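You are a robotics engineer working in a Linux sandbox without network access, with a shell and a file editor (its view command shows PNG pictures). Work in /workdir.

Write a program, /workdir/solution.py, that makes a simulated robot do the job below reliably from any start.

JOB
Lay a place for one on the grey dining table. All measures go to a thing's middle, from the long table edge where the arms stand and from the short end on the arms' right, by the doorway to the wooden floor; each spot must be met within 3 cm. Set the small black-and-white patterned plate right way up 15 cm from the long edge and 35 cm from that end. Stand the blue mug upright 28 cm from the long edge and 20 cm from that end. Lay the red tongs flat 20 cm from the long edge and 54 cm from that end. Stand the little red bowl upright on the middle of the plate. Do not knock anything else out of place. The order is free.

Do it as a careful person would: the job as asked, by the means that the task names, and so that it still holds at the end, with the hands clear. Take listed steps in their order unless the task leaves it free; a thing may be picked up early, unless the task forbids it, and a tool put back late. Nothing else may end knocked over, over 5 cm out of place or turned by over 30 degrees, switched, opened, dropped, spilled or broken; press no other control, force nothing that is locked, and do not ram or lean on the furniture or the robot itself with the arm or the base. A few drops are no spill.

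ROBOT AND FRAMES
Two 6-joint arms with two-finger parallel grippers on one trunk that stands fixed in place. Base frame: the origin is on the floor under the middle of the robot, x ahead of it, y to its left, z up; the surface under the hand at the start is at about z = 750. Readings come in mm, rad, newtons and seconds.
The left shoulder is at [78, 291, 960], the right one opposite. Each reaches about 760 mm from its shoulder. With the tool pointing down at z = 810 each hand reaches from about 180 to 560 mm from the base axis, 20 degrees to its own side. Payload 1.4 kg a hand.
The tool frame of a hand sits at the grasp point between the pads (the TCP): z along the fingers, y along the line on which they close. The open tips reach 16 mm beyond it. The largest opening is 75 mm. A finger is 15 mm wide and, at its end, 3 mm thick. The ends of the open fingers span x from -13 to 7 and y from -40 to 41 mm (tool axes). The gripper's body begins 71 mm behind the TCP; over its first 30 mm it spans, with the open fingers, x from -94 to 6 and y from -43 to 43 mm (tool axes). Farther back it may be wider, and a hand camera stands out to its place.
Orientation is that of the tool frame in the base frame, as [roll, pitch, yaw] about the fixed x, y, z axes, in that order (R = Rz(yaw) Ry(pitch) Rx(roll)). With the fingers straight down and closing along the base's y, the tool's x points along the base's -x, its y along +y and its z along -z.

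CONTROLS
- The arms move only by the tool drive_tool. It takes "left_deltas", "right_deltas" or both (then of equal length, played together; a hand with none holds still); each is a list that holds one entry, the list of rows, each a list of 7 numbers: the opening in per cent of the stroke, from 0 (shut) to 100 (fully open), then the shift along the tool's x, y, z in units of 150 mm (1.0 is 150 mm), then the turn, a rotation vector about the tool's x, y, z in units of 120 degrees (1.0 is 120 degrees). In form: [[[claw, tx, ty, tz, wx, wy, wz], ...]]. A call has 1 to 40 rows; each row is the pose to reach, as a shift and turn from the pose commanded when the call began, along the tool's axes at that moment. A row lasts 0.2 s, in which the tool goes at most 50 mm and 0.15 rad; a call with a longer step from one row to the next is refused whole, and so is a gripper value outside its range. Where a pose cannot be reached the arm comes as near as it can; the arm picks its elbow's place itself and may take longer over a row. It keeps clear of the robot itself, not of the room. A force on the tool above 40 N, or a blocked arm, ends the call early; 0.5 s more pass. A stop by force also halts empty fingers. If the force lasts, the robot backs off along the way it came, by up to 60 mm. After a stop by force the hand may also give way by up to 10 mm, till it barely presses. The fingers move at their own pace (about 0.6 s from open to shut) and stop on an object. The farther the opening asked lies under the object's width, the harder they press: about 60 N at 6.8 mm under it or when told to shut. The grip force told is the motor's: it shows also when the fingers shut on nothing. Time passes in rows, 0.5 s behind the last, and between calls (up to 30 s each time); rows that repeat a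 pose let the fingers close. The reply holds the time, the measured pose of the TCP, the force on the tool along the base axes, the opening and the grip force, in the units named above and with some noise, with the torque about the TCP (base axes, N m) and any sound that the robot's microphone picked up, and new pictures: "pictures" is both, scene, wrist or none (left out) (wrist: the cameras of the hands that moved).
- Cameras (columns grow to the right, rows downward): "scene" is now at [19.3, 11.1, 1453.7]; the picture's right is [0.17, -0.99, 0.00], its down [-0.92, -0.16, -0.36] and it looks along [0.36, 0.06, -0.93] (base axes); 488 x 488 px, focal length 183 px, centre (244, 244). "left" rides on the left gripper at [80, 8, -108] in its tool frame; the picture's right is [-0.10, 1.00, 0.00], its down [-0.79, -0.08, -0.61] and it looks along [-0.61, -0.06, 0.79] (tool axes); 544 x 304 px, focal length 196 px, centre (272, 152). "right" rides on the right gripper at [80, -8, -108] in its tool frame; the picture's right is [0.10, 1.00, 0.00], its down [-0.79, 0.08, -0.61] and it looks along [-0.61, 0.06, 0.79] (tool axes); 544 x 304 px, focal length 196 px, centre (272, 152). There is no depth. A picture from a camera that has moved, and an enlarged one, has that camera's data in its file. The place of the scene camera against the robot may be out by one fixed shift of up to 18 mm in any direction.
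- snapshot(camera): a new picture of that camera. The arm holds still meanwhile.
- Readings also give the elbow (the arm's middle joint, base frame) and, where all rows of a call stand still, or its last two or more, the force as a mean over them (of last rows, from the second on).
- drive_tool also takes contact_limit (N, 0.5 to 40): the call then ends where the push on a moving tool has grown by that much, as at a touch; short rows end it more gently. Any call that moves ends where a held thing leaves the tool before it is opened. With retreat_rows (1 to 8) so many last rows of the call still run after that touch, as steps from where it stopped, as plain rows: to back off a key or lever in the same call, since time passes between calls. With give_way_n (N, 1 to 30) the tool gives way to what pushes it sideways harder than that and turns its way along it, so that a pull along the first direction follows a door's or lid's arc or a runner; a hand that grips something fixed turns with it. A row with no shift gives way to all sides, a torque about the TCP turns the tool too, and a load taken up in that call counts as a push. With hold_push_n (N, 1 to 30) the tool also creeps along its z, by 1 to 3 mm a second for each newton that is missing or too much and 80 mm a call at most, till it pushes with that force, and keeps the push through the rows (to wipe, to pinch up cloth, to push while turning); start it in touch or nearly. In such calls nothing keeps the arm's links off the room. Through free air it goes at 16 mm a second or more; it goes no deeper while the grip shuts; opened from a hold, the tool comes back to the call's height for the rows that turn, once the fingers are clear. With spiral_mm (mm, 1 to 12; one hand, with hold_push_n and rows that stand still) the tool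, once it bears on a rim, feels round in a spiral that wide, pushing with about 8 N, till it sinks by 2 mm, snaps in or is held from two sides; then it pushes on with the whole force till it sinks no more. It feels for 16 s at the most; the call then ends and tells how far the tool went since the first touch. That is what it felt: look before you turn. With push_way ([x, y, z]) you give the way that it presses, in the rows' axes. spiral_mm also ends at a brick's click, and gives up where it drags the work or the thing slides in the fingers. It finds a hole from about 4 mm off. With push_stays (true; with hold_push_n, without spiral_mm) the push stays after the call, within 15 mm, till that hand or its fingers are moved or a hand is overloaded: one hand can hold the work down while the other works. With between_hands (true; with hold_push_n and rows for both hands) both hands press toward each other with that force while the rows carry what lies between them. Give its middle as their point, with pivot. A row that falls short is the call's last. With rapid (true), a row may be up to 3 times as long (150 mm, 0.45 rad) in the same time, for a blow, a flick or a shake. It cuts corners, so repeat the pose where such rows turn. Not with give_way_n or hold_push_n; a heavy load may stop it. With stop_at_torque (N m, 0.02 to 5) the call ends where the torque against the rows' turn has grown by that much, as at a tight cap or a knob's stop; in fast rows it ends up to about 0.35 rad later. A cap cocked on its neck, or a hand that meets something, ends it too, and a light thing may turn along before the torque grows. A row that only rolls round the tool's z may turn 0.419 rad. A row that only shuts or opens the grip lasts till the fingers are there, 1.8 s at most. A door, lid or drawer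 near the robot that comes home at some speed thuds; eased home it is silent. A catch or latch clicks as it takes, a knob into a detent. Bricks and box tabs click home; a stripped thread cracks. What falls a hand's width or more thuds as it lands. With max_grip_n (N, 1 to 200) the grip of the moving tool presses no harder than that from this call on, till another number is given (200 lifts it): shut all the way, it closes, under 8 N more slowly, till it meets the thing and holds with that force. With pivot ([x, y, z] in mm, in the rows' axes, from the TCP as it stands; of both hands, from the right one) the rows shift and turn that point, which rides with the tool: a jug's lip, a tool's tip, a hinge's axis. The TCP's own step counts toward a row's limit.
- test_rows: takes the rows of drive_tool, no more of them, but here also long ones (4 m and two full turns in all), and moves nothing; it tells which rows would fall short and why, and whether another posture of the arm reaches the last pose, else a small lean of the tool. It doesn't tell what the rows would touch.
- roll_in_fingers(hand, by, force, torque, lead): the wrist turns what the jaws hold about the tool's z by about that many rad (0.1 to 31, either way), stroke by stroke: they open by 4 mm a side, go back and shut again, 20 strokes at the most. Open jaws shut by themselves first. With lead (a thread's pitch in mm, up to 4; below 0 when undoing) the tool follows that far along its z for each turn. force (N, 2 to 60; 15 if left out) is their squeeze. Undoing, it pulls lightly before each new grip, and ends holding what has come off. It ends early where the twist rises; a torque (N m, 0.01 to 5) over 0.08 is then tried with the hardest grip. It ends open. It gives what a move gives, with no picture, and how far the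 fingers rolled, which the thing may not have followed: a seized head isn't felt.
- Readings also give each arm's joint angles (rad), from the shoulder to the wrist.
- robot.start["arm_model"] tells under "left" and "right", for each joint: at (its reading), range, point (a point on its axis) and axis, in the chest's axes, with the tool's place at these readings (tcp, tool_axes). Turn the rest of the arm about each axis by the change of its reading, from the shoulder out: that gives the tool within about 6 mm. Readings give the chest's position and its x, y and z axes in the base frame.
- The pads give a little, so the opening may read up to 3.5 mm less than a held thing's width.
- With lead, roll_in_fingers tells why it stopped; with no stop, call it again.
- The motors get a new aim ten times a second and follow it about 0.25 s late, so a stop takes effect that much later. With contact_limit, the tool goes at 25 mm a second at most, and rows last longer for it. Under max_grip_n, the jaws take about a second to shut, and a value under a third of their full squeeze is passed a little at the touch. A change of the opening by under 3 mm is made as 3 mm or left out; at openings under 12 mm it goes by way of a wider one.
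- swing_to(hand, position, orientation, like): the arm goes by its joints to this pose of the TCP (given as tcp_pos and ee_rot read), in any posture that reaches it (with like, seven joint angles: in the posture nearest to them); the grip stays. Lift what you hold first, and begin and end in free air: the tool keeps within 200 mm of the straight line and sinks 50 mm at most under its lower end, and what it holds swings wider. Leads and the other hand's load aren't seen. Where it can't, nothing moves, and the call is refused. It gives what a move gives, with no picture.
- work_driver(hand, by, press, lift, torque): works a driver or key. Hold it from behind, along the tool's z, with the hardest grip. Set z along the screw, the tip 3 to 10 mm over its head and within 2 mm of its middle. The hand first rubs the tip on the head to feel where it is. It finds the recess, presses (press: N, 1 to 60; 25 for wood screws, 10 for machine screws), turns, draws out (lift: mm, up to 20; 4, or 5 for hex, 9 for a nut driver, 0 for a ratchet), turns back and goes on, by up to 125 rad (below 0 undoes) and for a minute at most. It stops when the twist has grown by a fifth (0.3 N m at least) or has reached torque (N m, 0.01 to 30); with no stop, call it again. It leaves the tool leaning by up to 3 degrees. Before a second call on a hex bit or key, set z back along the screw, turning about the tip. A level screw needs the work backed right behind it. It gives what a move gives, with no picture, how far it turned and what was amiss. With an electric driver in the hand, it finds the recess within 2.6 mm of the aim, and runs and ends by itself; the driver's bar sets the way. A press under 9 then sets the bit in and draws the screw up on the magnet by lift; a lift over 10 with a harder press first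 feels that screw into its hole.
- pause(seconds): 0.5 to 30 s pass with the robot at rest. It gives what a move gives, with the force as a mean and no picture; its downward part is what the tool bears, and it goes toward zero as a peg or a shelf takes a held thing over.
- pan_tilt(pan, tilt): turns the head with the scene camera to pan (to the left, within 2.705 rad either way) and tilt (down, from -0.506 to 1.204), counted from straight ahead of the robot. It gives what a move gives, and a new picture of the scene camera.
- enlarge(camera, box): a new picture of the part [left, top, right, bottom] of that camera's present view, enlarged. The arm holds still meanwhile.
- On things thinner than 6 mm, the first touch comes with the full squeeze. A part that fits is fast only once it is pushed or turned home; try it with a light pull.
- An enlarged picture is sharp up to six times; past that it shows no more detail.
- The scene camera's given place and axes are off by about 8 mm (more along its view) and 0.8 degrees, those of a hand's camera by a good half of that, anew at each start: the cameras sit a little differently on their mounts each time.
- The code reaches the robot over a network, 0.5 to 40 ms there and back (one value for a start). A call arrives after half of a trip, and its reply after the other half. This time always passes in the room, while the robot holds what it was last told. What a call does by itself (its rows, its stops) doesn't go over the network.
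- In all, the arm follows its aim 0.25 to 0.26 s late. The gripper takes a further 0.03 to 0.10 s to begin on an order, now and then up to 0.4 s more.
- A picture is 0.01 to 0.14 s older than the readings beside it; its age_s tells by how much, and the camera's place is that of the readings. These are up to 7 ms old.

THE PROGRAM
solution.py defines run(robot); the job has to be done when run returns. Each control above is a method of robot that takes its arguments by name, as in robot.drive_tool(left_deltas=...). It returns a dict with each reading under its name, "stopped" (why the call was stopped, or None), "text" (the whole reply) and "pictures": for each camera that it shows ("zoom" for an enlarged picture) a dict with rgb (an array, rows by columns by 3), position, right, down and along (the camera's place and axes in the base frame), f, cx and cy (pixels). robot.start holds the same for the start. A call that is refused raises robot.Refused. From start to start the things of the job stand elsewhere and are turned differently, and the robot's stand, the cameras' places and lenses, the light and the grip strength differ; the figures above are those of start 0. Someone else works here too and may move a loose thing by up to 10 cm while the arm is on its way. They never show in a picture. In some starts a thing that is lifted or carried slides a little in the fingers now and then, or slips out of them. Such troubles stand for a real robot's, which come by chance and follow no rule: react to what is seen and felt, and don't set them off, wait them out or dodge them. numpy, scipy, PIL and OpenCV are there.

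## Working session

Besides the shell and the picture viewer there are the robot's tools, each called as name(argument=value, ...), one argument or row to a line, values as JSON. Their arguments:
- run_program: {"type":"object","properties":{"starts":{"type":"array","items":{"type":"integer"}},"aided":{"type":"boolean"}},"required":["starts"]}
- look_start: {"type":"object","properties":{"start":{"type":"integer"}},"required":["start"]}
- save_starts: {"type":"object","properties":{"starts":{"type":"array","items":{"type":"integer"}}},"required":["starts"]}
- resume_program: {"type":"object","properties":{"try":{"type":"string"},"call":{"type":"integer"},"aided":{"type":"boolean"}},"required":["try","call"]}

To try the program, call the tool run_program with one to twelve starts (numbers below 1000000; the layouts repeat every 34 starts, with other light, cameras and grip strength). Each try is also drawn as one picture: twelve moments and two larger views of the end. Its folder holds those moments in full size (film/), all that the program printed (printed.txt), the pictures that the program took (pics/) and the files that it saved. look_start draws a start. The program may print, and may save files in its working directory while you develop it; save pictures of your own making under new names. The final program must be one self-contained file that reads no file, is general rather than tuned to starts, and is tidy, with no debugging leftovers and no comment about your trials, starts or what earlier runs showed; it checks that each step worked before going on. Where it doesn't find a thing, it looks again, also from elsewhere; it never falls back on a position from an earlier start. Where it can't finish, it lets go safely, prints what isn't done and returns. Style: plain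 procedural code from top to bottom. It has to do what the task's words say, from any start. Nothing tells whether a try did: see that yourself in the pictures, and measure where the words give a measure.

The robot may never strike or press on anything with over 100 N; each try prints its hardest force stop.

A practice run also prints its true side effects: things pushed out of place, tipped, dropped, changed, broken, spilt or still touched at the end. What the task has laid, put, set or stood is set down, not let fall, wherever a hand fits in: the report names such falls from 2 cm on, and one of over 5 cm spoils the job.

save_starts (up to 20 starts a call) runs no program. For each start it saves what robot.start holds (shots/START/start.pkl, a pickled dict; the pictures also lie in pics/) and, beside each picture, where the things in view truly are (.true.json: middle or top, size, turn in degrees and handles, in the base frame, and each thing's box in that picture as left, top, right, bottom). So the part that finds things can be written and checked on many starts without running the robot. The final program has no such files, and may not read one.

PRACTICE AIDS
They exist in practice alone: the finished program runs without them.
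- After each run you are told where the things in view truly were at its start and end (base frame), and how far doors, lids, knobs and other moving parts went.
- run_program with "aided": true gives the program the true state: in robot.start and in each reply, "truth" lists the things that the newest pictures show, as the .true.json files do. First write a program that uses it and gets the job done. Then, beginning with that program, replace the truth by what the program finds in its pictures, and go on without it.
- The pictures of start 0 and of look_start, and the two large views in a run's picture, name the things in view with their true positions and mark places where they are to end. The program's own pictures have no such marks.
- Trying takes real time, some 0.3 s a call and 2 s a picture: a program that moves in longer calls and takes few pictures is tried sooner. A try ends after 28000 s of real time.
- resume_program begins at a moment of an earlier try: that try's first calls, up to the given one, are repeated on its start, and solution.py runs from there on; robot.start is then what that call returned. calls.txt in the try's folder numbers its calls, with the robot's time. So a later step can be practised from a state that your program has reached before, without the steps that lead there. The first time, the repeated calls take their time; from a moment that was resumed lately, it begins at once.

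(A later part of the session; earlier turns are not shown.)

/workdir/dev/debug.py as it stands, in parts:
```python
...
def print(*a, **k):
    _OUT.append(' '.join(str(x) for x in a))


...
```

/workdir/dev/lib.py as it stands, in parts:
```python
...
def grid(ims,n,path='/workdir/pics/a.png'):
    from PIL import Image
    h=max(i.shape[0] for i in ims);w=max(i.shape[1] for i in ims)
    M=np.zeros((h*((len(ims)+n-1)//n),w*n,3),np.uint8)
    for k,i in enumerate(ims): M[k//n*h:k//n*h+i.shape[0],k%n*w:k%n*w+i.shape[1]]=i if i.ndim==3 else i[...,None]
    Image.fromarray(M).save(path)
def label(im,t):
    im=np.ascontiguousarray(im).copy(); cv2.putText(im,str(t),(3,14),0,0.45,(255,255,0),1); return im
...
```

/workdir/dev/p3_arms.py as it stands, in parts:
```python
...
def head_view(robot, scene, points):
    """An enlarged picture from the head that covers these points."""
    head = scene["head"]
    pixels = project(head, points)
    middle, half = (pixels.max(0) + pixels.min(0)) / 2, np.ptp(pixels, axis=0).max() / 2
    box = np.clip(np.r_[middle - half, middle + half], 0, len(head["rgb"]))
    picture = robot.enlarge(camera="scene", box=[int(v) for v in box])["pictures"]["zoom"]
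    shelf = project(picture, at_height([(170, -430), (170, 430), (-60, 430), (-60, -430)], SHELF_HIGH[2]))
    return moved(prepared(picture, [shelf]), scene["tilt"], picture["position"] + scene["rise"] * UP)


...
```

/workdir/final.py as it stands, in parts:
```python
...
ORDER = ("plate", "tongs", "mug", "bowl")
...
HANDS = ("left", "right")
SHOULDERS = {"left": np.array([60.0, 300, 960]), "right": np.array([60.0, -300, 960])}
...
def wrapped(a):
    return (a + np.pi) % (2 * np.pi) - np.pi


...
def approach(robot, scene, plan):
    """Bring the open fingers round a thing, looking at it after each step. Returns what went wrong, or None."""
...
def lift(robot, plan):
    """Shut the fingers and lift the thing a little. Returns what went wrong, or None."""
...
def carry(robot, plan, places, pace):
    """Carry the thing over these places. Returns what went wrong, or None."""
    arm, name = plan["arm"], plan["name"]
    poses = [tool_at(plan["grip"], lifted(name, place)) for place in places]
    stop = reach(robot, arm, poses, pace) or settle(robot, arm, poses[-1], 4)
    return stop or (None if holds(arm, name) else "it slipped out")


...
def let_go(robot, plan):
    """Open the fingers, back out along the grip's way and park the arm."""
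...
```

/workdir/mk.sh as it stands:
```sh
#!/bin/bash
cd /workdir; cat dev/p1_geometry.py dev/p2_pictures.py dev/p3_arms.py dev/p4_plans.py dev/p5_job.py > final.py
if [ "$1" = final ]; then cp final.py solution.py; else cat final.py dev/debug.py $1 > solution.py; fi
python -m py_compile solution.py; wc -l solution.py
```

```bash
cd /workdir; cat > dev/dist.py <<'E'
import sys
exec(open('/workdir/dev/lib.py').read())
import re
for f in sorted(glob.glob(f'/workdir/runs/{sys.argv[1]}_start*')):
    try: L=pickle.load(open(f+'/log.pkl','rb'))
    except Exception: continue
    sv=[l for l in L if l['tag']=='survey']; bl=open(f+'/trace.txt').read().split('PLAN ')[1:]
    for k,b in enumerate(bl):
        if k+1>=len(sv): continue
        n=b.split()[0]; m=re.search(r'^(?:RESULT )?'+n+r':? (.*)$',b,re.M); res=m.group(1) if m else '?'
        for o in ORDER:
            if o in sv[k]['things'] and o in sv[k+1]['things']:
                a,c=sv[k]['things'][o],sv[k+1]['things'][o]; d=c-a
                if (o!=n or res!='set down') and np.linalg.norm(d[:2])>3:
                    r=lambda t:round(min(np.linalg.norm(t[:2]-SHOULDERS[h][:2]) for h in HANDS))
                    print(f[14:],k,n,'moved:',o,d[:2].round(),round(np.degrees(wrapped(d[2]))),'reach',r(a),'->',r(c),'|',res[:50],'| sights',len(re.findall('  sight ',b)))
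E
python dev/dist.py '01[034]'
```

```text
010_start0 0 plate moved: plate [ -10. -142.] 0 reach 322 -> 402 | left lean 65 from [343.3 146.9   0.  750. ] to [32 | sights 2
010_start0 1 tongs moved: tongs [  12. -266.] 0 reach 343 -> 336 | left lean 15 from [365.  456.3   0.  750. ] to [38 | sights 2
010_start0 2 mug moved: mug [57. 25.] 0 reach 266 -> 326 | right lean 15 from [ 324.  -267.4    0.   750. ] t | sights 2
010_start0 3 mug moved: mug [63. 94.] -8 reach 326 -> 413 | right lean 15 from [ 381.2 -242.2    0.   750. ] t | sights 2
010_start0 4 bowl moved: bowl [-282.   53.] 0 reach 614 -> 409 | left lean 45 from [621.5 -51.2   0.  750. ] to [33 | sights 2
010_start1 0 tongs moved: tongs [-5. 98.] -7 reach 302 -> 305 | left lean 0 from [360.8 278.5   0.  750. ] to [357 | sights 2
010_start1 1 plate moved: plate [-111. -145.] 0 reach 453 -> 340 | left lean 65 from [439.5  52.2   0.  750. ] to [32 | sights 2
010_start1 2 tongs moved: tongs [  -2. -135.] -1 reach 305 -> 299 | left lean 0 from [355.8 376.   -0.1 750. ] to [382 | sights 2
010_start1 3 tongs moved: tongs [  32. -145.] 9 reach 299 -> 384 | left lean 0 from [353.3 241.   -0.1 750. ] to [382 | sights 2
010_start1 4 mug moved: mug [56. 99.] -4 reach 330 -> 389 | right lean 15 from [ 387.8 -336.8    0.   750. ] t | sights 2
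010_start11 0 plate moved: plate [  -1. -127.] 0 reach 378 -> 427 | left lean 65 from [425.8 205.1   0.  750. ] to [42 | sights 2
010_start11 1 tongs moved: tongs [ 2. 69.] -22 reach 346 -> 361 | left lean 15 from [404.1 332.    0.  750. ] to [47 | sights 2
010_start11 2 tongs moved: tongs [  68. -140.] 21 reach 361 -> 416 | left lean 0 from [406.6 401.   -0.4 750. ] to [475 | sights 2
010_start11 3 mug moved: mug [231.  79.] -8 reach 285 -> 526 | right lean 15 from [ 305.6 -156.1    0.   750. ] t | sights 2
010_start13 0 tongs moved: tongs [ 13. 168.] -4 reach 272 -> 336 | left lean 0 from [331.8 311.6   0.  750. ] to [347 | sights 2
010_start13 1 plate moved: plate [  17. -190.] 0 reach 242 -> 336 | left lean 65 from [252.7 153.    0.  750. ] to [27 | sights 2
010_start13 2 tongs moved: tongs [52. 80.] -25 reach 336 -> 425 | left lean 0 from [344.8 479.1  -0.1 750. ] to [329 | sights 2
010_start13 3 tongs moved: tongs [ -66. -403.] 30 reach 425 -> 307 | left lean 0 from [397.3 558.6  -0.5 750. ] to [329 | sights 2
010_start13 4 mug moved: mug [134.  98.] -20 reach 190 -> 343 | right lean 0 from [ 248.6 -280.8    0.   750. ] to | sights 2
010_start18 0 plate moved: plate [ -34. -122.] 0 reach 447 -> 427 | left lean 65 from [442.5  68.2   0.  750. ] to [40 | sights 2
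010_start18 1 tongs moved: tongs [-54. -92.] 1 reach 456 -> 429 | left lean 15 from [510.3 228.5   0.  750. ] to [45 | sights 2
010_start18 2 mug moved: mug [234.  47.] 0 reach 237 -> 476 | right lean 15 from [ 291.5 -248.1    0.   750. ] t | sights 2
010_start18 4 bowl moved: bowl [-240.  -40.] 0 reach 664 -> 436 | right lean 58 from [659.2 -12.8   0.  750. ] to [4 | sights 2
010_start2 0 tongs moved: tongs [ -2. 144.] -2 reach 355 -> 357 | left lean 15 from [409.4 238.1  -0.  750. ] to [40 | sights 2
010_start2 1 plate moved: plate [-111. -144.] 0 reach 457 -> 342 | left lean 65 from [443.4  50.4   0.  750. ] to [33 | sights 2
010_start2 2 tongs moved: tongs [ -19. -282.] 4 reach 357 -> 384 | left lean 0 from [406.9 382.6  -0.1 750. ] to [386 | sights 2
010_start20 0 tongs moved: tongs [ 5. 56.] -18 reach 424 -> 422 | left lean 15 from [477.  223.5   0.  750. ] to [48 | sights 2
010_start20 1 tongs moved: tongs [ 42. 106.] -4 reach 422 -> 472 | left lean 0 from [482.  280.   -0.3 750. ] to [528 | sights 2
010_start20 2 plate moved: plate [ -71. -134.] 0 reach 396 -> 376 | left lean 65 from [400.   97.6   0.  750. ] to [32 | sights 2
010_start20 3 tongs moved: tongs [-146. -238.] 22 reach 472 -> 353 | left lean 0 from [524.5 386.   -0.4 750. ] to [377 | sights 2
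010_start20 4 mug moved: mug [41. 71.] -8 reach 341 -> 396 | right lean 15 from [ 398.8 -259.3    0.   750. ] t | sights 2
010_start22 0 plate moved: plate [-115. -205.] 0 reach 429 -> 417 | right lean 65 from [481.5 222.    0.  750. ] to [3 | sights 2
010_start22 1 tongs moved: tongs [  -5. -236.] 0 reach 391 -> 378 | left lean 15 from [428.4 431.1   0.  750. ] to [42 | sights 2
010_start22 2 mug moved: mug [178. 139.] -8 reach 248 -> 453 | right lean 15 from [ 307.5 -283.5    0.   750. ] t | sights 2
010_start22 3 bowl moved: bowl [-276.  125.] 0 reach 615 -> 417 | right lean 45 from [ 643.9 -106.8    0.   750. ] t | sights 2
010_start27 0 tongs moved: tongs [-10. 192.] -5 reach 384 -> 410 | left lean 0 from [443.2 277.2   0.  750. ] to [434 | sights 2
010_start27 1 plate moved: plate [-107. -174.] 0 reach 404 -> 369 | left lean 65 from [429.  134.5   0.  750. ] to [32 | sights 2
010_start27 2 tongs moved: tongs [ 14. -94.] 18 reach 411 -> 396 | left lean 0 from [433.7 470.7  -0.1 750. ] to [373 | sights 2
010_start27 3 tongs moved: tongs [ -76. -232.] -13 reach 396 -> 350 | left lean 15 from [448.2 376.2   0.2 750. ] to [37 | sights 2
010_start27 4 mug moved: mug [200.  70.] -4 reach 181 -> 392 | right lean 0 from [ 235.  -255.2    0.   750. ] to | sights 2
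010_start3 0 tongs moved: tongs [-38. -44.] 18 reach 417 -> 373 | left lean 0 from [469.9 374.1   0.  750. ] to [486 | sights 2
010_start3 1 tongs moved: tongs [  9. 169.] -6 reach 373 -> 429 | left lean 15 from [431.4 330.1   0.3 750. ] to [44 | sights 2
010_start3 2 plate moved: plate [-125. -163.] 0 reach 412 -> 392 | left lean 65 from [445.9 156.2   0.  750. ] to [32 | sights 2
010_start3 3 tongs moved: tongs [ -70. -323.] -12 reach 429 -> 334 | left lean 15 from [440.4 499.1   0.2 750. ] to [37 | sights 2
010_start3 4 mug moved: mug [74. 82.] -4 reach 312 -> 405 | right lean 15 from [ 366.7 -244.2    0.   750. ] t | sights 2
010_start6 0 mug moved: mug [-25. -78.] 0 reach 239 -> 193 | right lean 15 from [ 276.1 -197.7    0.   750. ] t | sights 2
010_start6 1 mug moved: mug [258.  41.] -20 reach 193 -> 454 | right lean 0 from [ 251.3 -275.4    0.   750. ] to | sights 2
010_start6 2 plate moved: plate [-117. -182.] 0 reach 357 -> 343 | right lean 65 from [386. 154.   0. 750.] to [268.2 | sights 2
010_start6 3 tongs moved: tongs [ -74. -117.] -1 reach 341 -> 303 | left lean 15 from [399.8 272.4   0.  750. ] to [32 | sights 2
010_start6 4 mug moved: mug [-126.   51.] 0 reach 454 -> 343 | right lean 15 from [ 508.9 -234.3   -0.3  750. ] t | sights 2
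010_start9 0 plate moved: plate [-117. -192.] 0 reach 414 -> 379 | left lean 65 from [448.9 156.6   0.  750. ] to [33 | sights 2
010_start9 1 tongs moved: tongs [ -52. -234.] 3 reach 389 -> 359 | left lean 15 from [439.3 385.6   0.  750. ] to [38 | sights 2
010_start9 2 mug moved: mug [130.  23.] -8 reach 274 -> 405 | right lean 15 from [ 318.6 -208.4    0.   750. ] t | sights 2
010_start9 3 bowl moved: bowl [-280.    6.] 0 reach 605 -> 373 | right lean 30 from [608.7 -46.2   0.  750. ] to [3 | sights 2
013_start10 0 tongs moved: tongs [-72.  33.] 5 reach 431 -> 352 | left lean 0 from [471.1 170.4   0.  750. ] to [486 | sights 1
013_start10 1 tongs moved: tongs [ -8. 174.] -6 reach 352 -> 340 | left lean 15 from [398.6 203.4   0.1 750. ] to [39 | sights 3
013_start10 2 plate moved: plate [-108. -143.] 0 reach 453 -> 341 | left lean 65 from [438.4  50.8   0.  750. ] to [32 | sights 3
013_start10 3 tongs moved: tongs [  -6. -282.] 2 reach 340 -> 384 | left lean 0 from [390.8 377.4  -0.  750. ] to [381 | sights 3
013_start10 4 mug moved: mug [91. 54.] -4 reach 296 -> 392 | right lean 15 from [ 356.3 -297.7    0.   750. ] t | sights 3
013_start10 5 bowl moved: bowl [-286.  -86.] 0 reach 633 -> 346 | right lean 45 from [619.2  -3.1   0.  750. ] to [3 | sights 3
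013_start11 0 tongs moved: tongs [ -4. 164.] -3 reach 346 -> 393 | left lean 15 from [404.2 332.5   0.  750. ] to [40 | sights 3
013_start11 1 plate moved: plate [  -4. -127.] 0 reach 378 -> 424 | left lean 65 from [425.8 204.9   0.  750. ] to [42 | sights 3
013_start11 2 tongs moved: tongs [  71. -236.] 4 reach 393 -> 413 | left lean 15 from [400.3 497.   -0.1 750. ] to [47 | sights 3
013_start11 3 mug moved: mug [231.  83.] -20 reach 285 -> 528 | right lean 15 from [ 305.9 -156.6    0.   750. ] t | sights 3
013_start11 5 bowl moved: bowl [-268.   59.] 0 reach 694 -> 429 | left lean 61 from [694.   16.6   0.  750. ] to [42 | sights 3
013_start13 0 tongs moved: tongs [ 13. 167.] -4 reach 272 -> 336 | left lean 15 from [331.7 311.6   0.  750. ] to [34 | sights 3
013_start13 1 plate moved: plate [  19. -183.] 0 reach 242 -> 343 | left lean 65 from [252.8 153.    0.  750. ] to [27 | sights 3
013_start13 2 tongs moved: tongs [ -15. -322.] 20 reach 336 -> 306 | left lean 15 from [345.  478.8  -0.1 750. ] to [33 | sights 3
013_start13 3 mug moved: mug [149.  96.] 4 reach 190 -> 357 | right lean 0 from [ 248.6 -281.2    0.   750. ] to | sights 3
013_start13 4 bowl moved: bowl [-283.  -90.] -60 reach 548 -> 347 | left lean 15 from [554.9  64.7   0.  750. ] to [27 | sights 3
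013_start2 0 tongs moved: tongs [  0. -61.] 18 reach 355 -> 371 | left lean 15 from [409.3 238.5  -0.  750. ] to [40 | sights 1
013_start2 1 tongs moved: tongs [ -2. 160.] 2 reach 371 -> 350 | left lean 0 from [409.8 177.5   0.3 750. ] to [406 | sights 3
013_start2 2 plate moved: plate [-111. -140.] -1 reach 457 -> 344 | left lean 65 from [443.2  50.7   0.  750. ] to [33 | sights 3
013_start2 3 tongs moved: tongs [ -17. -245.] -8 reach 350 -> 390 | left lean 0 from [407.9 337.2   0.3 750. ] to [387 | sights 3
013_start2 4 mug moved: mug [215.  30.] 0 reach 175 -> 393 | right lean 0 from [ 233.  -271.3    0.   750. ] to | sights 3
013_start2 5 bowl moved: bowl [-308.   79.] 44 reach 600 -> 348 | right lean 30 from [ 644.9 -167.9    0.   750. ] t | sights 3
013_start21 0 tongs moved: tongs [ 21. 143.] -2 reach 399 -> 454 | left lean 15 from [457.3 332.7   0.  750. ] to [47 | sights 3
013_start21 1 plate moved: plate [-15.  52.] 0 reach 357 -> 321 | left lean 65 from [375.5 133.4   0.  750. ] to [26 | sights 1
013_start21 2 plate moved: plate [ -97. -222.] -31 reach 321 -> 333 | left lean 65 from [360.1 185.1   0.  750. ] to [26 | sights 3
013_start21 3 tongs moved: tongs [-162. -330.] 15 reach 454 -> 300 | left lean 0 from [478.6 475.6  -0.  750. ] to [324 | sights 3
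013_start21 4 mug moved: mug [151.  18.] -4 reach 194 -> 339 | right lean 0 from [ 229.8 -206.8    0.   750. ] to | sights 3
013_start21 5 bowl moved: bowl [-342.   20.] 59 reach 598 -> 332 | right lean 30 from [607.8 -59.1   0.  750. ] to [2 | sights 3
013_start24 0 plate moved: plate [ -31. -118.] -18 reach 410 -> 399 | left lean 65 from [399.7  70.9   0.  750. ] to [36 | sights 3
013_start24 1 tongs moved: tongs [-146. -137.] -1 reach 504 -> 392 | left lean 15 from [563.2 275.3   0.  750. ] to [42 | sights 3
013_start24 2 mug moved: mug [61. 45.] 0 reach 374 -> 442 | right lean 15 from [ 429.3 -243.5    0.   750. ] t | sights 3
013_start24 3 bowl moved: bowl [-293.  -20.] 0 reach 668 -> 407 | right lean 52 from [666.8 -20.2   0.  750. ] to [3 | sights 3
014_start39 0 plate moved: plate [ -30. -126.] 0 reach 379 -> 426 | right lean 65 from [400.9 134.7   0.  750. ] to [3 | sights 3
014_start39 1 tongs moved: tongs [ -91. -157.] -2 reach 459 -> 382 | left lean 15 from [516.4 345.6   0.  750. ] to [42 | sights 3
014_start39 2 mug moved: mug [ 14. 144.] 0 reach 413 -> 455 | right lean 15 from [ 472.9 -287.9    0.   750. ] t | sights 3
014_start39 3 bowl moved: bowl [83. 38.] 0 reach 594 -> 666 | right lean 30 from [582.4 -17.    0.  750. ] to [3 | sights 1
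014_start39 4 bowl moved: bowl [-292.  -10.] 0 reach 666 -> 426 | right lean 52 from [664.9  21.3   0.  750. ] to [3 | sights 3
014_start42 0 tongs moved: tongs [16. 52.] 18 reach 273 -> 299 | left lean 15 from [332.  325.3   0.  750. ] to [34 | sights 3
014_start42 1 plate moved: plate [-109. -136.] -1 reach 422 -> 365 | left lean 65 from [427.3  93.2   0.  750. ] to [31 | sights 3
014_start42 2 tongs moved: tongs [  24. -232.] -3 reach 299 -> 349 | left lean 0 from [348.3 377.4   0.3 750. ] to [372 | sights 3
014_start42 3 mug moved: mug [ 59. 107.] -12 reach 306 -> 378 | right lean 15 from [ 366.1 -307.1    0.   750. ] t | sights 3
014_start42 4 mug moved: mug [ 4. 11.] -8 reach 378 -> 385 | right lean 15 from [ 424.8 -200.3   -0.2  750. ] t | sights 3
014_start42 5 bowl moved: bowl [-259.   23.] 44 reach 566 -> 362 | right lean 30 from [576.7 -68.8   0.  750. ] to [3 | sights 3
014_start48 0 plate moved: plate [-106. -142.] -36 reach 409 -> 377 | left lean 65 from [424.8 115.8   0.  750. ] to [31 | sights 3
014_start48 1 tongs moved: tongs [ -79. -207.] -1 reach 394 -> 338 | left lean 0 from [447.7 367.7   0.  750. ] to [367 | sights 3
014_start48 2 mug moved: mug [113. 132.] -12 reach 258 -> 393 | right lean 15 from [ 318.4 -305.4    0.1  750. ] t | sights 3
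014_start48 3 bowl moved: bowl [-267.   32.] 45 reach 582 -> 379 | right lean 30 from [589.3 -58.5   0.  750. ] to [3 | sights 3
014_start49 0 tongs moved: tongs [ 2. 50.] -15 reach 363 -> 377 | left lean 15 from [417.2 365.2   0.  750. ] to [41 | sights 1
014_start49 1 plate moved: plate [ -77. -140.] -24 reach 359 -> 383 | left lean 65 from [385.7 148.2   0.  750. ] to [30 | sights 3
014_start49 2 tongs moved: tongs [ -64. -221.] 0 reach 377 -> 313 | left lean 0 from [418.7 415.2  -0.3 750. ] to [354 | sights 3
014_start49 3 mug moved: mug [102.  46.] -16 reach 279 -> 391 | right lean 15 from [ 317.5 -192.7    0.   750. ] t | sights 3
014_start49 4 bowl moved: bowl [-3.  4.] 0 reach 594 -> 589 | left lean 30 from [602.7  59.4   0.  750. ] to [30 | sights 3
014_start49 5 bowl moved: bowl [-298.  -45.] -15 reach 589 -> 371 | left lean 30 from [599.8  63.3   0.  750. ] to [30 | sights 3
014_start49 6 bowl moved: bowl [  3. -13.] 0 reach 371 -> 383 | right lean 15 from [301.8  18.6  -0.3 754. ] to [3 | sights 3
014_start50 0 tongs moved: tongs [ 70. -42.] -3 reach 390 -> 465 | left lean 0 from [448.1 261.1   0.  750. ] to [440 | sights 1
014_start50 1 tongs moved: tongs [ 10. 252.] -1 reach 465 -> 499 | left lean 15 from [518.1 219.1  -0.1 750. ] to [53 | sights 3
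014_start50 2 plate moved: plate [ -94. -155.] 0 reach 408 -> 370 | left lean 65 from [421.1 110.8   0.  750. ] to [32 | sights 3
014_start50 3 tongs moved: tongs [-152. -331.] 2 reach 499 -> 354 | left lean 0 from [528.4 471.4  -0.1 750. ] to [377 | sights 3
014_start50 4 mug moved: mug [100.  13.] 0 reach 295 -> 394 | right lean 15 from [ 339.5 -207.1    0.   750. ] t | sights 3
014_start50 5 bowl moved: bowl [-265.  -15.] 15 reach 592 -> 363 | right lean 30 from [590.  -36.2   0.  750. ] to [3 | sights 3
014_start51 0 plate moved: plate [-106. -144.] -36 reach 407 -> 351 | left lean 65 from [411.7  94.8   0.  750. ] to [30 | sights 3
014_start51 1 tongs moved: tongs [ -92. -208.] -2 reach 389 -> 337 | left lean 0 from [446.3 343.8   0.  750. ] to [354 | sights 3
014_start51 2 mug moved: mug [83. 44.] 0 reach 284 -> 375 | right lean 15 from [ 338.3 -242.4    0.   750. ] t | sights 3
014_start51 3 bowl moved: bowl [-286.  -52.] 0 reach 611 -> 353 | right lean 45 from [594.2   3.4   0.  750. ] to [3 | sights 3
014_start53 0 tongs moved: tongs [ 5. 89.] -4 reach 398 -> 443 | left lean 15 from [427.2 453.    0.  750. ] to [43 | sights 3
014_start53 1 plate moved: plate [   3. -146.] 0 reach 287 -> 378 | left lean 65 from [315.1 169.5   0.  750. ] to [32 | sights 3
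014_start53 2 tongs moved: tongs [ -62. -329.] 4 reach 443 -> 322 | left lean 0 from [431.8 541.5  -0.1 750. ] to [373 | sights 3
014_start53 3 mug moved: mug [172.  37.] -4 reach 253 -> 421 | right lean 15 from [ 267.6 -154.6    0.   750. ] t | sights 3
014_start53 4 bowl moved: bowl [-304.  -37.] -15 reach 615 -> 382 | left lean 45 from [625.9  58.6   0.  750. ] to [31 | sights 3
014_start57 0 plate moved: plate [-102. -144.] -30 reach 473 -> 410 | left lean 65 from [486.2  95.6   0.  750. ] to [37 | sights 3
014_start57 1 tongs moved: tongs [   4. -192.] 1 reach 369 -> 406 | left lean 15 from [427.8 330.1   0.  750. ] to [43 | sights 3
014_start57 2 mug moved: mug [199. 103.] -16 reach 240 -> 450 | right lean 15 from [ 300.  -302.9    0.1  750. ] t | sights 3
014_start57 3 bowl moved: bowl [-270.   -2.] 0 reach 652 -> 417 | right lean 45 from [657.6 -40.4   0.  750. ] to [3 | sights 3
014_start59 0 plate moved: plate [-114. -146.] -30 reach 448 -> 329 | left lean 65 from [432.3  50.7   0.  750. ] to [32 | sights 3
014_start59 1 tongs moved: tongs [  11. -232.] 1 reach 308 -> 378 | left lean 0 from [366.7 325.8   0.  750. ] to [375 | sights 3
014_start59 2 mug moved: mug [111. 163.] -8 reach 289 -> 387 | right lean 15 from [ 331.2 -400.1    0.1  750. ] t | sights 3
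014_start59 3 bowl moved: bowl [-303.   41.] 45 reach 588 -> 332 | right lean 30 from [ 625.  -137.4    0.   750. ] t | sights 3
014_start63 0 tongs moved: tongs [ 12. 171.] -6 reach 326 -> 352 | left lean 0 from [380.6 243.8   0.  750. ] to [393 | sights 3
014_start63 1 plate moved: plate [ -76. -133.] 0 reach 359 -> 333 | left lean 65 from [349.9  87.5   0.  750. ] to [27 | sights 3
014_start63 2 tongs moved: tongs [ -63. -278.] 21 reach 352 -> 315 | left lean 15 from [393.  415.1  -0.1 750. ] to [33 | sights 3
014_start63 3 mug moved: mug [163.  19.] -12 reach 186 -> 346 | right lean 15 from [ 228.8 -221.     0.   750. ] t | sights 3
014_start63 4 bowl moved: bowl [-268.   67.] 60 reach 518 -> 333 | right lean 15 from [ 542. -111.    0.  750.] to [2 | sights 3
014_start64 0 tongs moved: tongs [-21. 116.] -6 reach 446 -> 450 | left lean 15 from [504.6 337.5   0.  750. ] to [48 | sights 3
014_start64 1 plate moved: plate [ -29. -141.] 0 reach 386 -> 426 | left lean 65 from [404.8 127.1   0.  750. ] to [37 | sights 3
014_start64 2 tongs moved: tongs [ -59. -283.] -7 reach 451 -> 387 | left lean 15 from [483.6 454.1  -0.1 750. ] to [42 | sights 3
014_start64 3 mug moved: mug [118. 132.] -4 reach 315 -> 453 | right lean 15 from [ 374.5 -294.8    0.   750. ] t | sights 3
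014_start64 4 bowl moved: bowl [-253.  -97.] 0 reach 606 -> 428 | left lean 30 from [627.3  86.8   0.  750. ] to [37 | sights 3
014_start67 0 plate moved: plate [ -91. -137.] 11 reach 395 -> 371 | right lean 65 from [405.  108.1   0.  750. ] to [3 | sights 3
014_start67 1 tongs moved: tongs [ -45. -218.] -3 reach 357 -> 342 | left lean 0 from [410.9 365.3   0.  750. ] to [367 | sights 3
014_start67 2 mug moved: mug [62. 66.] 0 reach 326 -> 389 | right lean 15 from [ 384.9 -328.3    0.   750. ] t | sights 1
014_start67 3 mug moved: mug [-20.  74.] -8 reach 389 -> 383 | right lean 15 from [ 446.9 -261.8    0.   750. ] t | sights 3
014_start67 4 bowl moved: bowl [-272.  121.] -1 reach 543 -> 366 | right lean 15 from [ 583.5 -154.2    0.   750. ] t | sights 3
```

```bash
cd /workdir; awk '/PLAN bowl/{f=1} f' runs/014_start49/trace.txt | grep -E "^PLAN|^survey|^bowl|gap=[0-9]\.|sight" | cut -c1-200; echo; awk '/PLAN mug/{f=1} /PLAN bowl/{f=0} f' runs/014_start42/trace.txt | grep -E "^PLAN|^survey|^mug|gap=[0-9]\." | cut -c1-200
```

```text
PLAN bowl left lean 30 from [602.7  59.4   0.  750. ] to [308.2   7.9  -0.  754. ] n=16
  sight bowl [-0.1  0.3  0.   0. ] 60 81
  sight bowl [-0.1  0.2  0.   0. ] 62 89
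  sight bowl [-0.1  0.3  0.   0. ] 53 84
   drive l t=170.0 n=4 tcp=[569.9  40.2 798.1] lag=[-0.1 -0.8  0.   0.1  0.1  0.1] F=[ 6.8 -1.9  0.4] gap=5.2 gf=58.1  
   drive l t=172.1 n=7 tcp=[569.1  43.4 827.6] lag=[-0.1 -0.9 -1.   1.  -0.3  0.3] F=[-0.4 -0.9  0.2] gap=0.0 gf=44.2  STOP stopped in row 7 (left hand): the held thing left the tool; the commanded po
bowl: stopped in row 7 (left hand): the held thing left the tool; the commanded pose is now the measured one
survey {'plate': array([155.8, 345.7, -24.2]), 'tongs': array([199. , 541. , -15.2]), 'mug': array([276. , 190.3, -12. ]), 'bowl': array([447.2, 402.2,   0. ])}
PLAN bowl left lean 30 from [599.8  63.3   0.  750. ] to [308.2   7.9  -0.3 754. ] n=16
  sight bowl [-0.1  0.   0.   0. ] 63 94
  sight bowl [-0. -0.  0.  0.] 52 88
  sight bowl [-0.5  0.   0.   0. ] 55 86
   drive l t=203.5 n=4 tcp=[602.  106.1 783.9] lag=[ 0.  -0.7  0.1 -0.2  0.1  0.2] F=[-0.7  0.5 -0.1] gap=5.9 gf=57.6  
   drive l t=205.7 n=8 tcp=[602.5 105.  819. ] lag=[-0.1 -1.9 -1.  -0.8  0.  -0.5] F=[-0.2  0.5 -5.5] gap=5.9 gf=58.5  
   drive l t=207.0 n=4 tcp=[605.8 105.  824.6] lag=[ 0.1 -1.8 -0.2 -1.3  0.6 -0.3] F=[ 5.2 -1.5 -3.1] gap=5.9 gf=57.8  
   drive l t=211.6 n=20 tcp=[324.8  46.6 826.7] lag=[-0.1 -1.  -0.1 -1.5  0.  -0.6] F=[ 3.7 -2.  -3. ] gap=5.9 gf=58.0  
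   drive l t=213.9 n=9 tcp=[323.1  47.4 796.5] lag=[-0.1  0.2 -0.2 -1.6  0.1 -0.3] F=[ 0.8  0.5 -0.5] gap=5.9 gf=57.7  
   drive l t=215.2 n=4 tcp=[319.3  52.2 789.7] lag=[-0.1  0.3 -0.2 -1.2  0.2  0.1] F=[-1.3  1.6  2. ] gap=5.9 gf=57.4  
bowl: set down
survey {'plate': array([155.8, 345.9, -24.2]), 'tongs': array([201. , 540. , -15.2]), 'mug': array([275.4, 189.9, -16. ]), 'bowl': array([149.4, 356.5, -15.2])}
PLAN bowl right lean 15 from [301.8  18.6  -0.3 754. ] to [308.2   8.   -0.3 754. ] n=2
  sight bowl [0.1 0.8 0.  0. ] 63 90
  sight bowl [-0.1  0.9  0.   0. ] 59 88
  sight bowl [0.2 1.9 0.  0. ] 42 83
   drive r t=241.9 n=4 tcp=[326.2 -15.1 795.1] lag=[-0.1  0.7  0.1 -0.3 -0.2 -0.1] F=[ 0.3 -0.3  2. ] gap=5.6 gf=57.8  
   drive r t=243.9 n=7 tcp=[324.2 -16.1 821.3] lag=[-0.2 -1.3 -1.1  0.  -0.4 -0.2] F=[ 1.   0.8 -4.5] gap=5.6 gf=58.1  
   drive r t=245.2 n=4 tcp=[333.3 -27.1 823.7] lag=[-0.5 -1.5  0.1 -0.8 -1.  -0.4] F=[ 2.5  3.5 -2.4] gap=5.6 gf=57.9  
   drive r t=247.6 n=9 tcp=[330.3 -28.  799. ] lag=[-0.2  0.2 -0.5 -0.6 -0.6  0.1] F=[-3.5 -3.  -0.2] gap=5.6 gf=57.9  
   drive r t=249.1 n=5 tcp=[331.6 -26.9 796.3] lag=[-0.1  1.  -0.7 -0.7  0.4  0.1] F=[-2.6 -4.1  1.3] gap=5.2 gf=58.5  
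bowl: set down
survey {'plate': array([155.8, 345.8, -24.2]), 'tongs': array([201. , 540. , -15.2]), 'mug': array([275.8, 189.7, -16. ]), 'bowl': array([152.6, 343.1, -15.2])}

PLAN mug right lean 15 from [ 366.1 -307.1    0.   750. ] to [ 435.1 -192.6   -0.   750. ] n=8
   drive r t=143.8 n=4 tcp=[ 347.4 -273.6  836.9] lag=[ 0.   0.2  0.5 -0.4 -0.1 -0.1] F=[1.6 0.4 1.6] gap=5.5 gf=58.9  
   drive r t=145.5 n=6 tcp=[ 347.  -274.1  855.2] lag=[ 0.1 -1.3 -1.2 -0.2  0.8  0.1] F=[ 0.5 -0.6 -5.7] gap=5.5 gf=59.2  
   drive r t=148.2 n=11 tcp=[ 416.  -155.5  855.6] lag=[-0.1 -0.3 -1.1 -0.2  0.9 -0.2] F=[-7.6 -3.  -3.6] gap=5.5 gf=58.6  
   drive r t=150.2 n=7 tcp=[ 419.6 -159.9  841.3] lag=[-0.3 -0.2 -0.  -1.   0.8 -0.8] F=[-0.4  0.7 -1.6] gap=5.5 gf=58.8  
   drive r t=151.7 n=5 tcp=[ 414.7 -159.2  836.8] lag=[ 0.3  0.7  0.1 -0.8  0.5 -0.2] F=[ 0.8 -1.2  3.1] gap=5.5 gf=58.6  
mug: set down
survey {'plate': array([152.7, 348.7,  -0.6]), 'tongs': array([198.9, 542.9,  15.4]), 'mug': array([269.5, 190.4, -12. ]), 'bowl': array([411.2, 325.3,   0. ])}
PLAN mug right lean 15 from [ 424.8 -200.3   -0.2  750. ] to [ 435.5 -190.2   -0.3  750. ] n=2
   drive r t=176.3 n=4 tcp=[ 407.1 -168.8  837.5] lag=[-0.1  0.4  0.6 -0.3  0.3  0.3] F=[0.5 0.9 2.6] gap=5.8 gf=59.0  
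   drive r t=178.0 n=6 tcp=[ 404.  -167.8  853.1] lag=[ 0.  -1.7 -1.   0.1  0.3 -0.2] F=[ 0.6  0.2 -5. ] gap=5.8 gf=59.2  
   drive r t=179.5 n=5 tcp=[ 416.2 -155.9  857.1] lag=[-0.  -0.1 -1.2 -0.2  0.8 -0. ] F=[-4.4 -1.7 -3.2] gap=5.8 gf=58.7  
   drive r t=181.4 n=7 tcp=[ 419.4 -155.1  840.7] lag=[-0.3 -0.  -0.3 -0.6  0.6 -0.4] F=[ 0.1  1.  -0.8] gap=5.8 gf=59.0  
   drive r t=182.9 n=5 tcp=[ 418.2 -153.5  838.4] lag=[-0.   0.8  0.7 -0.6  0.5  0.2] F=[0.3 0.1 3.8] gap=5.8 gf=59.1  
mug: set down
survey {'plate': array([152.7, 348.7,  -0.6]), 'tongs': array([199.9, 542.9,  15.4]), 'mug': array([273.1, 200.4, -20. ]), 'bowl': array([411.2, 325.3,   0. ])}
```

```bash
cd /workdir; python - <<'E'
p='/workdir/dev/p3_arms.py'; s=open(p).read()
s=s.replace('''    middle, half = (pixels.max(0) + pixels.min(0)) / 2, np.ptp(pixels, axis=0).max() / 2
    box = np.clip(np.r_[middle - half, middle + half], 0, len(head["rgb"]))''','''    middle, half, size = (pixels.max(0) + pixels.min(0)) / 2, np.ptp(pixels, axis=0).max() / 2, len(head["rgb"])
    box = np.r_[np.clip(middle - half, 0, size - 20), np.clip(middle + half, 20, size)]''')
open(p,'w').write(s)
p='/workdir/dev/dist.py'; s=open(p).read()
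s=s.replace("""m=re.search(r'^(?:RESULT )?'+n+r':? (.*)$',b,re.M)""","""m=re.search(r'\\n'+n+r': (.*)',b)""")
open(p,'w').write(s)
E
cat > dev/x2.py <<'E'

_move_thing = move_thing
_DROPPED = []


def move_thing(robot, scene, plan):
    if plan["name"] != "bowl" or _DROPPED:
        return _move_thing(robot, scene, plan)
    far = {0: 35, 1: 50, 2: 65, 3: 80, 4: 95, 5: 110}[int(abs(robot.start["right_tcp_pos"][0]) * 10) % 6]
    goal = plan["route"][-1]
    d = (plan["start"] - goal)[:2]
    plan["route"] = np.linspace(plan["start"], goal + np.r_[d / np.linalg.norm(d) * far, 0, 0], 12)[1:]
    trouble = approach(robot, scene, plan) or lift(robot, plan) or carry(robot, plan, plan["route"], 18)
    if not trouble:
        _DROPPED.append(1)
        print("NOTE dropped at", far)
    let_go(robot, plan)
    return trouble or "dropped"
E
./mk.sh dev/x2.py
```

```text
1235 solution.py
```

run_program(
  starts=[48,51,57,59,24,7],
)

```text
start 48: the program ran to its end; ended at 209 s after 148 calls; force stops 0; side effects: none; picture: runs/015_start48/film.png
truly, at the start (base frame, mm): side plate middle [430.0, 100.0, 758.0], turned 0.0 degrees; dining table middle [638.0, 290.0, 375.0], turned 0.0 degrees; mug middle [340.0, -321.0, 797.0], turned 0.0 degrees; tongs middle [455.0, 367.0, 765.0], turned 0.0 degrees; ramekin middle [594.0, -75.0, 773.0], turned 99.0 degrees
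truly, at the end (base frame, mm): side plate middle [324.0, -43.0, 758.0], turned -36.0 degrees; dining table middle [638.0, 290.0, 375.0], turned 0.0 degrees; mug middle [454.0, -192.0, 797.0], turned -7.0 degrees; tongs middle [375.0, 158.0, 765.0], turned -2.0 degrees; ramekin middle [322.0, -39.0, 778.0], turned 140.0 degrees
plate: set down | tongs: it is no longer there | tongs: set down | mug: set down | NOTE dropped at 35 | bowl: dropped | bowl: set down | Done. Millimetres off: plate 7, tongs 2, mug 5, bowl 4

start 51: the program ran to its end; ended at 199 s after 141 calls; force stops 0; side effects: none; picture: runs/015_start51/film.png
truly, at the start (base frame, mm): side plate middle [430.0, 100.0, 758.0], turned 0.0 degrees; dining table middle [638.0, 290.0, 375.0], turned 0.0 degrees; mug middle [374.0, -237.0, 797.0], turned 0.0 degrees; tongs middle [466.0, 363.0, 765.0], turned 0.0 degrees; ramekin middle [612.0, 8.0, 773.0], turned -161.0 degrees
truly, at the end (base frame, mm): side plate middle [319.0, -43.0, 758.0], turned -36.0 degrees; dining table middle [638.0, 290.0, 375.0], turned 0.0 degrees; mug middle [454.0, -194.0, 797.0], turned -4.0 degrees; tongs middle [375.0, 157.0, 765.0], turned -15.0 degrees; ramekin middle [428.0, -29.0, 782.0], turned -160.0 degrees
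plate: set down | tongs: it is no longer there | tongs: set down | mug: set down | NOTE dropped at 110 | bowl: dropped | NOTE hand search left bowl None | NOTE hand search right bowl None | Not done: bowl or its spot was not found

start 57: the program ran to its end; ended at 250 s after 181 calls; force stops 0; side effects: none; picture: runs/015_start57/film.png
truly, at the start (base frame, mm): side plate middle [480.0, 100.0, 758.0], turned 0.0 degrees; dining table middle [688.0, 290.0, 375.0], turned 0.0 degrees; mug middle [312.0, -298.0, 797.0], turned 0.0 degrees; tongs middle [422.0, 348.0, 765.0], turned 0.0 degrees; ramekin middle [651.0, -36.0, 773.0], turned -30.0 degrees; rag ball middle [436.0, 829.0, 808.0]; rag ball middle [547.0, 823.0, 803.0]; scrap dish middle [540.0, 840.0, 775.0], turned 0.0 degrees
truly, at the end (base frame, mm): side plate middle [371.0, -43.0, 765.0], turned -36.0 degrees; dining table middle [688.0, 290.0, 375.0], turned 0.0 degrees; mug middle [503.0, -194.0, 797.0], turned -4.0 degrees; tongs middle [423.0, 155.0, 765.0], turned -3.0 degrees; ramekin middle [459.0, -43.0, 780.0], turned -24.0 degrees
plate: set down | tongs: set down | mug: set down | NOTE dropped at 65 | bowl: dropped | NOTE hand search left plate None | NOTE hand search right plate [382.5 -37.8   0.  750. ] | NOTE hand search left bowl [472.1 -52.1   0.  750. ] | bowl: it is no longer there | NOTE hand search left plate None | NOTE hand search right plate [385.7 -41.    0.  750. ] | NOTE hand search left bowl None | NOTE hand search right bowl None | Not done: bowl or its spot was not found

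start 59: the program ran to its end; ended at 182 s after 127 calls; force stops 0; side effects: none; picture: runs/015_start59/film.png
truly, at the start (base frame, mm): side plate middle [430.0, 50.0, 758.0], turned 0.0 degrees; dining table middle [638.0, 240.0, 375.0], turned 0.0 degrees; mug middle [347.0, -398.0, 797.0], turned 0.0 degrees; tongs middle [365.0, 339.0, 765.0], turned 0.0 degrees; ramekin middle [622.0, -137.0, 773.0], turned -71.0 degrees; rag ball middle [386.0, 779.0, 808.0]; rag ball middle [497.0, 773.0, 803.0]
truly, at the end (base frame, mm): side plate middle [318.0, -97.0, 758.0], turned -29.0 degrees; dining table middle [638.0, 240.0, 375.0], turned 0.0 degrees; mug middle [457.0, -234.0, 797.0], turned -2.0 degrees; tongs middle [376.0, 108.0, 765.0], turned 3.0 degrees; ramekin middle [417.0, -120.0, 783.0], turned -34.0 degrees; rag ball middle [386.0, 779.0, 808.0]
plate: set down | tongs: set down | mug: set down | NOTE dropped at 95 | bowl: dropped | NOTE hand search left bowl None | NOTE hand search right bowl None | Not done: bowl or its spot was not found

start 24: the program ran to its end; ended at 271 s after 191 calls; force stops 0; side effects: none; picture: runs/015_start24/film.png
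truly, at the start (base frame, mm): side plate middle [400.0, 74.0, 758.0], turned -179.0 degrees; dining table middle [688.0, 290.0, 375.0], turned 0.0 degrees; mug middle [446.0, -240.0, 797.0], turned 0.0 degrees; tongs middle [564.0, 292.0, 765.0], turned 0.0 degrees; ramekin middle [666.0, -18.0, 773.0], turned 17.0 degrees
truly, at the end (base frame, mm): side plate middle [368.0, -42.0, 758.0], turned 163.0 degrees; dining table middle [688.0, 290.0, 375.0], turned 0.0 degrees; mug middle [506.0, -193.0, 797.0], turned -2.0 degrees; tongs middle [421.0, 156.0, 765.0], turned 1.0 degrees; ramekin middle [412.0, -34.0, 785.0], turned 8.0 degrees
plate: set down | tongs: set down | mug: set down | mug: set down | bowl: stopped in row 7 (right hand): the held thing left the tool; the commanded pose is now the measured one | bowl: it is no longer there | NOTE dropped at 65 | bowl: dropped | NOTE hand search left bowl None | NOTE hand search right bowl None | Not done: bowl or its spot was not found

start 7: the program ran to its end; ended at 184 s after 129 calls; force stops 0; side effects: none; picture: runs/015_start7/film.png
truly, at the start (base frame, mm): side plate middle [343.0, 91.0, 758.0], turned 85.0 degrees; dining table middle [638.0, 290.0, 375.0], turned 0.0 degrees; mug middle [415.0, -359.0, 797.0], turned 0.0 degrees; tongs middle [430.0, 363.0, 765.0], turned 0.0 degrees; ramekin middle [607.0, -86.0, 773.0], turned -177.0 degrees
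truly, at the end (base frame, mm): side plate middle [326.0, -33.0, 758.0], turned 84.0 degrees; dining table middle [638.0, 290.0, 375.0], turned 0.0 degrees; mug middle [448.0, -186.0, 797.0], turned 17.0 degrees; tongs middle [377.0, 163.0, 765.0], turned 1.0 degrees; ramekin middle [422.0, -48.0, 784.0], turned -128.0 degrees
plate: set down | tongs: set down | mug: set down | NOTE dropped at 80 | bowl: dropped | NOTE hand search left bowl None | NOTE hand search right bowl None | Not done: bowl or its spot was not found
```

```bash
cd /workdir; cat > dev/t1.py <<'E'
exec(open('/workdir/dev/lib.py').read())
ims=[]
for s in (51,57,59,24,7):
    L=pickle.load(open(f'/workdir/runs/015_start{s}/log.pkl','rb'))
    k=[i for i,l in enumerate(L) if l['tag']=='survey'][-2]
    i=[i for i in range(k,len(L)) if L[i]['tag']=='head'][0]; print(s,i)
    ims.append(label(L[i]['cam']['rgb'],s))
grid(ims,3)
E
python dev/t1.py; awk '/PLAN bowl/{f++} f==2' runs/015_start24/trace.txt | grep -E "^PLAN|^survey|sight|errors" | cut -c1-220
```

```text
51 69
57 90
59 58
24 97
7 58
PLAN bowl left lean 45 from [596.5 -18.3   0.  750. ] to [368.7 -45.8   0.  754. ] n=12
  errors l [ 0.6 -0.1  0.2  1.4  1.5  2.7] [ 0.1 -0.9 -0.8] hits [ 0 26 18  7  6  5  0  8  0  0  0 27 25] of [ 0 30 24 10  8  8  0 17  0  0  0 51 27] strain 4.1 tcp [563.9 -48.3 913. ]
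  errors l [ 0.6 -0.   0.2  1.5  1.3  2.8] [-0.1 -1.1 -1.4] hits [ 0 25 12 18  6  6  0  0  0  0  0 23 20] of [ 0 30 24 24  8  8 30 24  4  8  6 43 25] strain 0.6 tcp [564.  -43.1 847.8]
  sight bowl None 0 67
survey {'plate': array([148.9, 348.6, -17.8]), 'tongs': array([196.9, 540. ,   1.2]), 'mug': array([279.6, 197.2,  -4. ]), 'bowl': array([323.9, 391.8,   0. ])}
```

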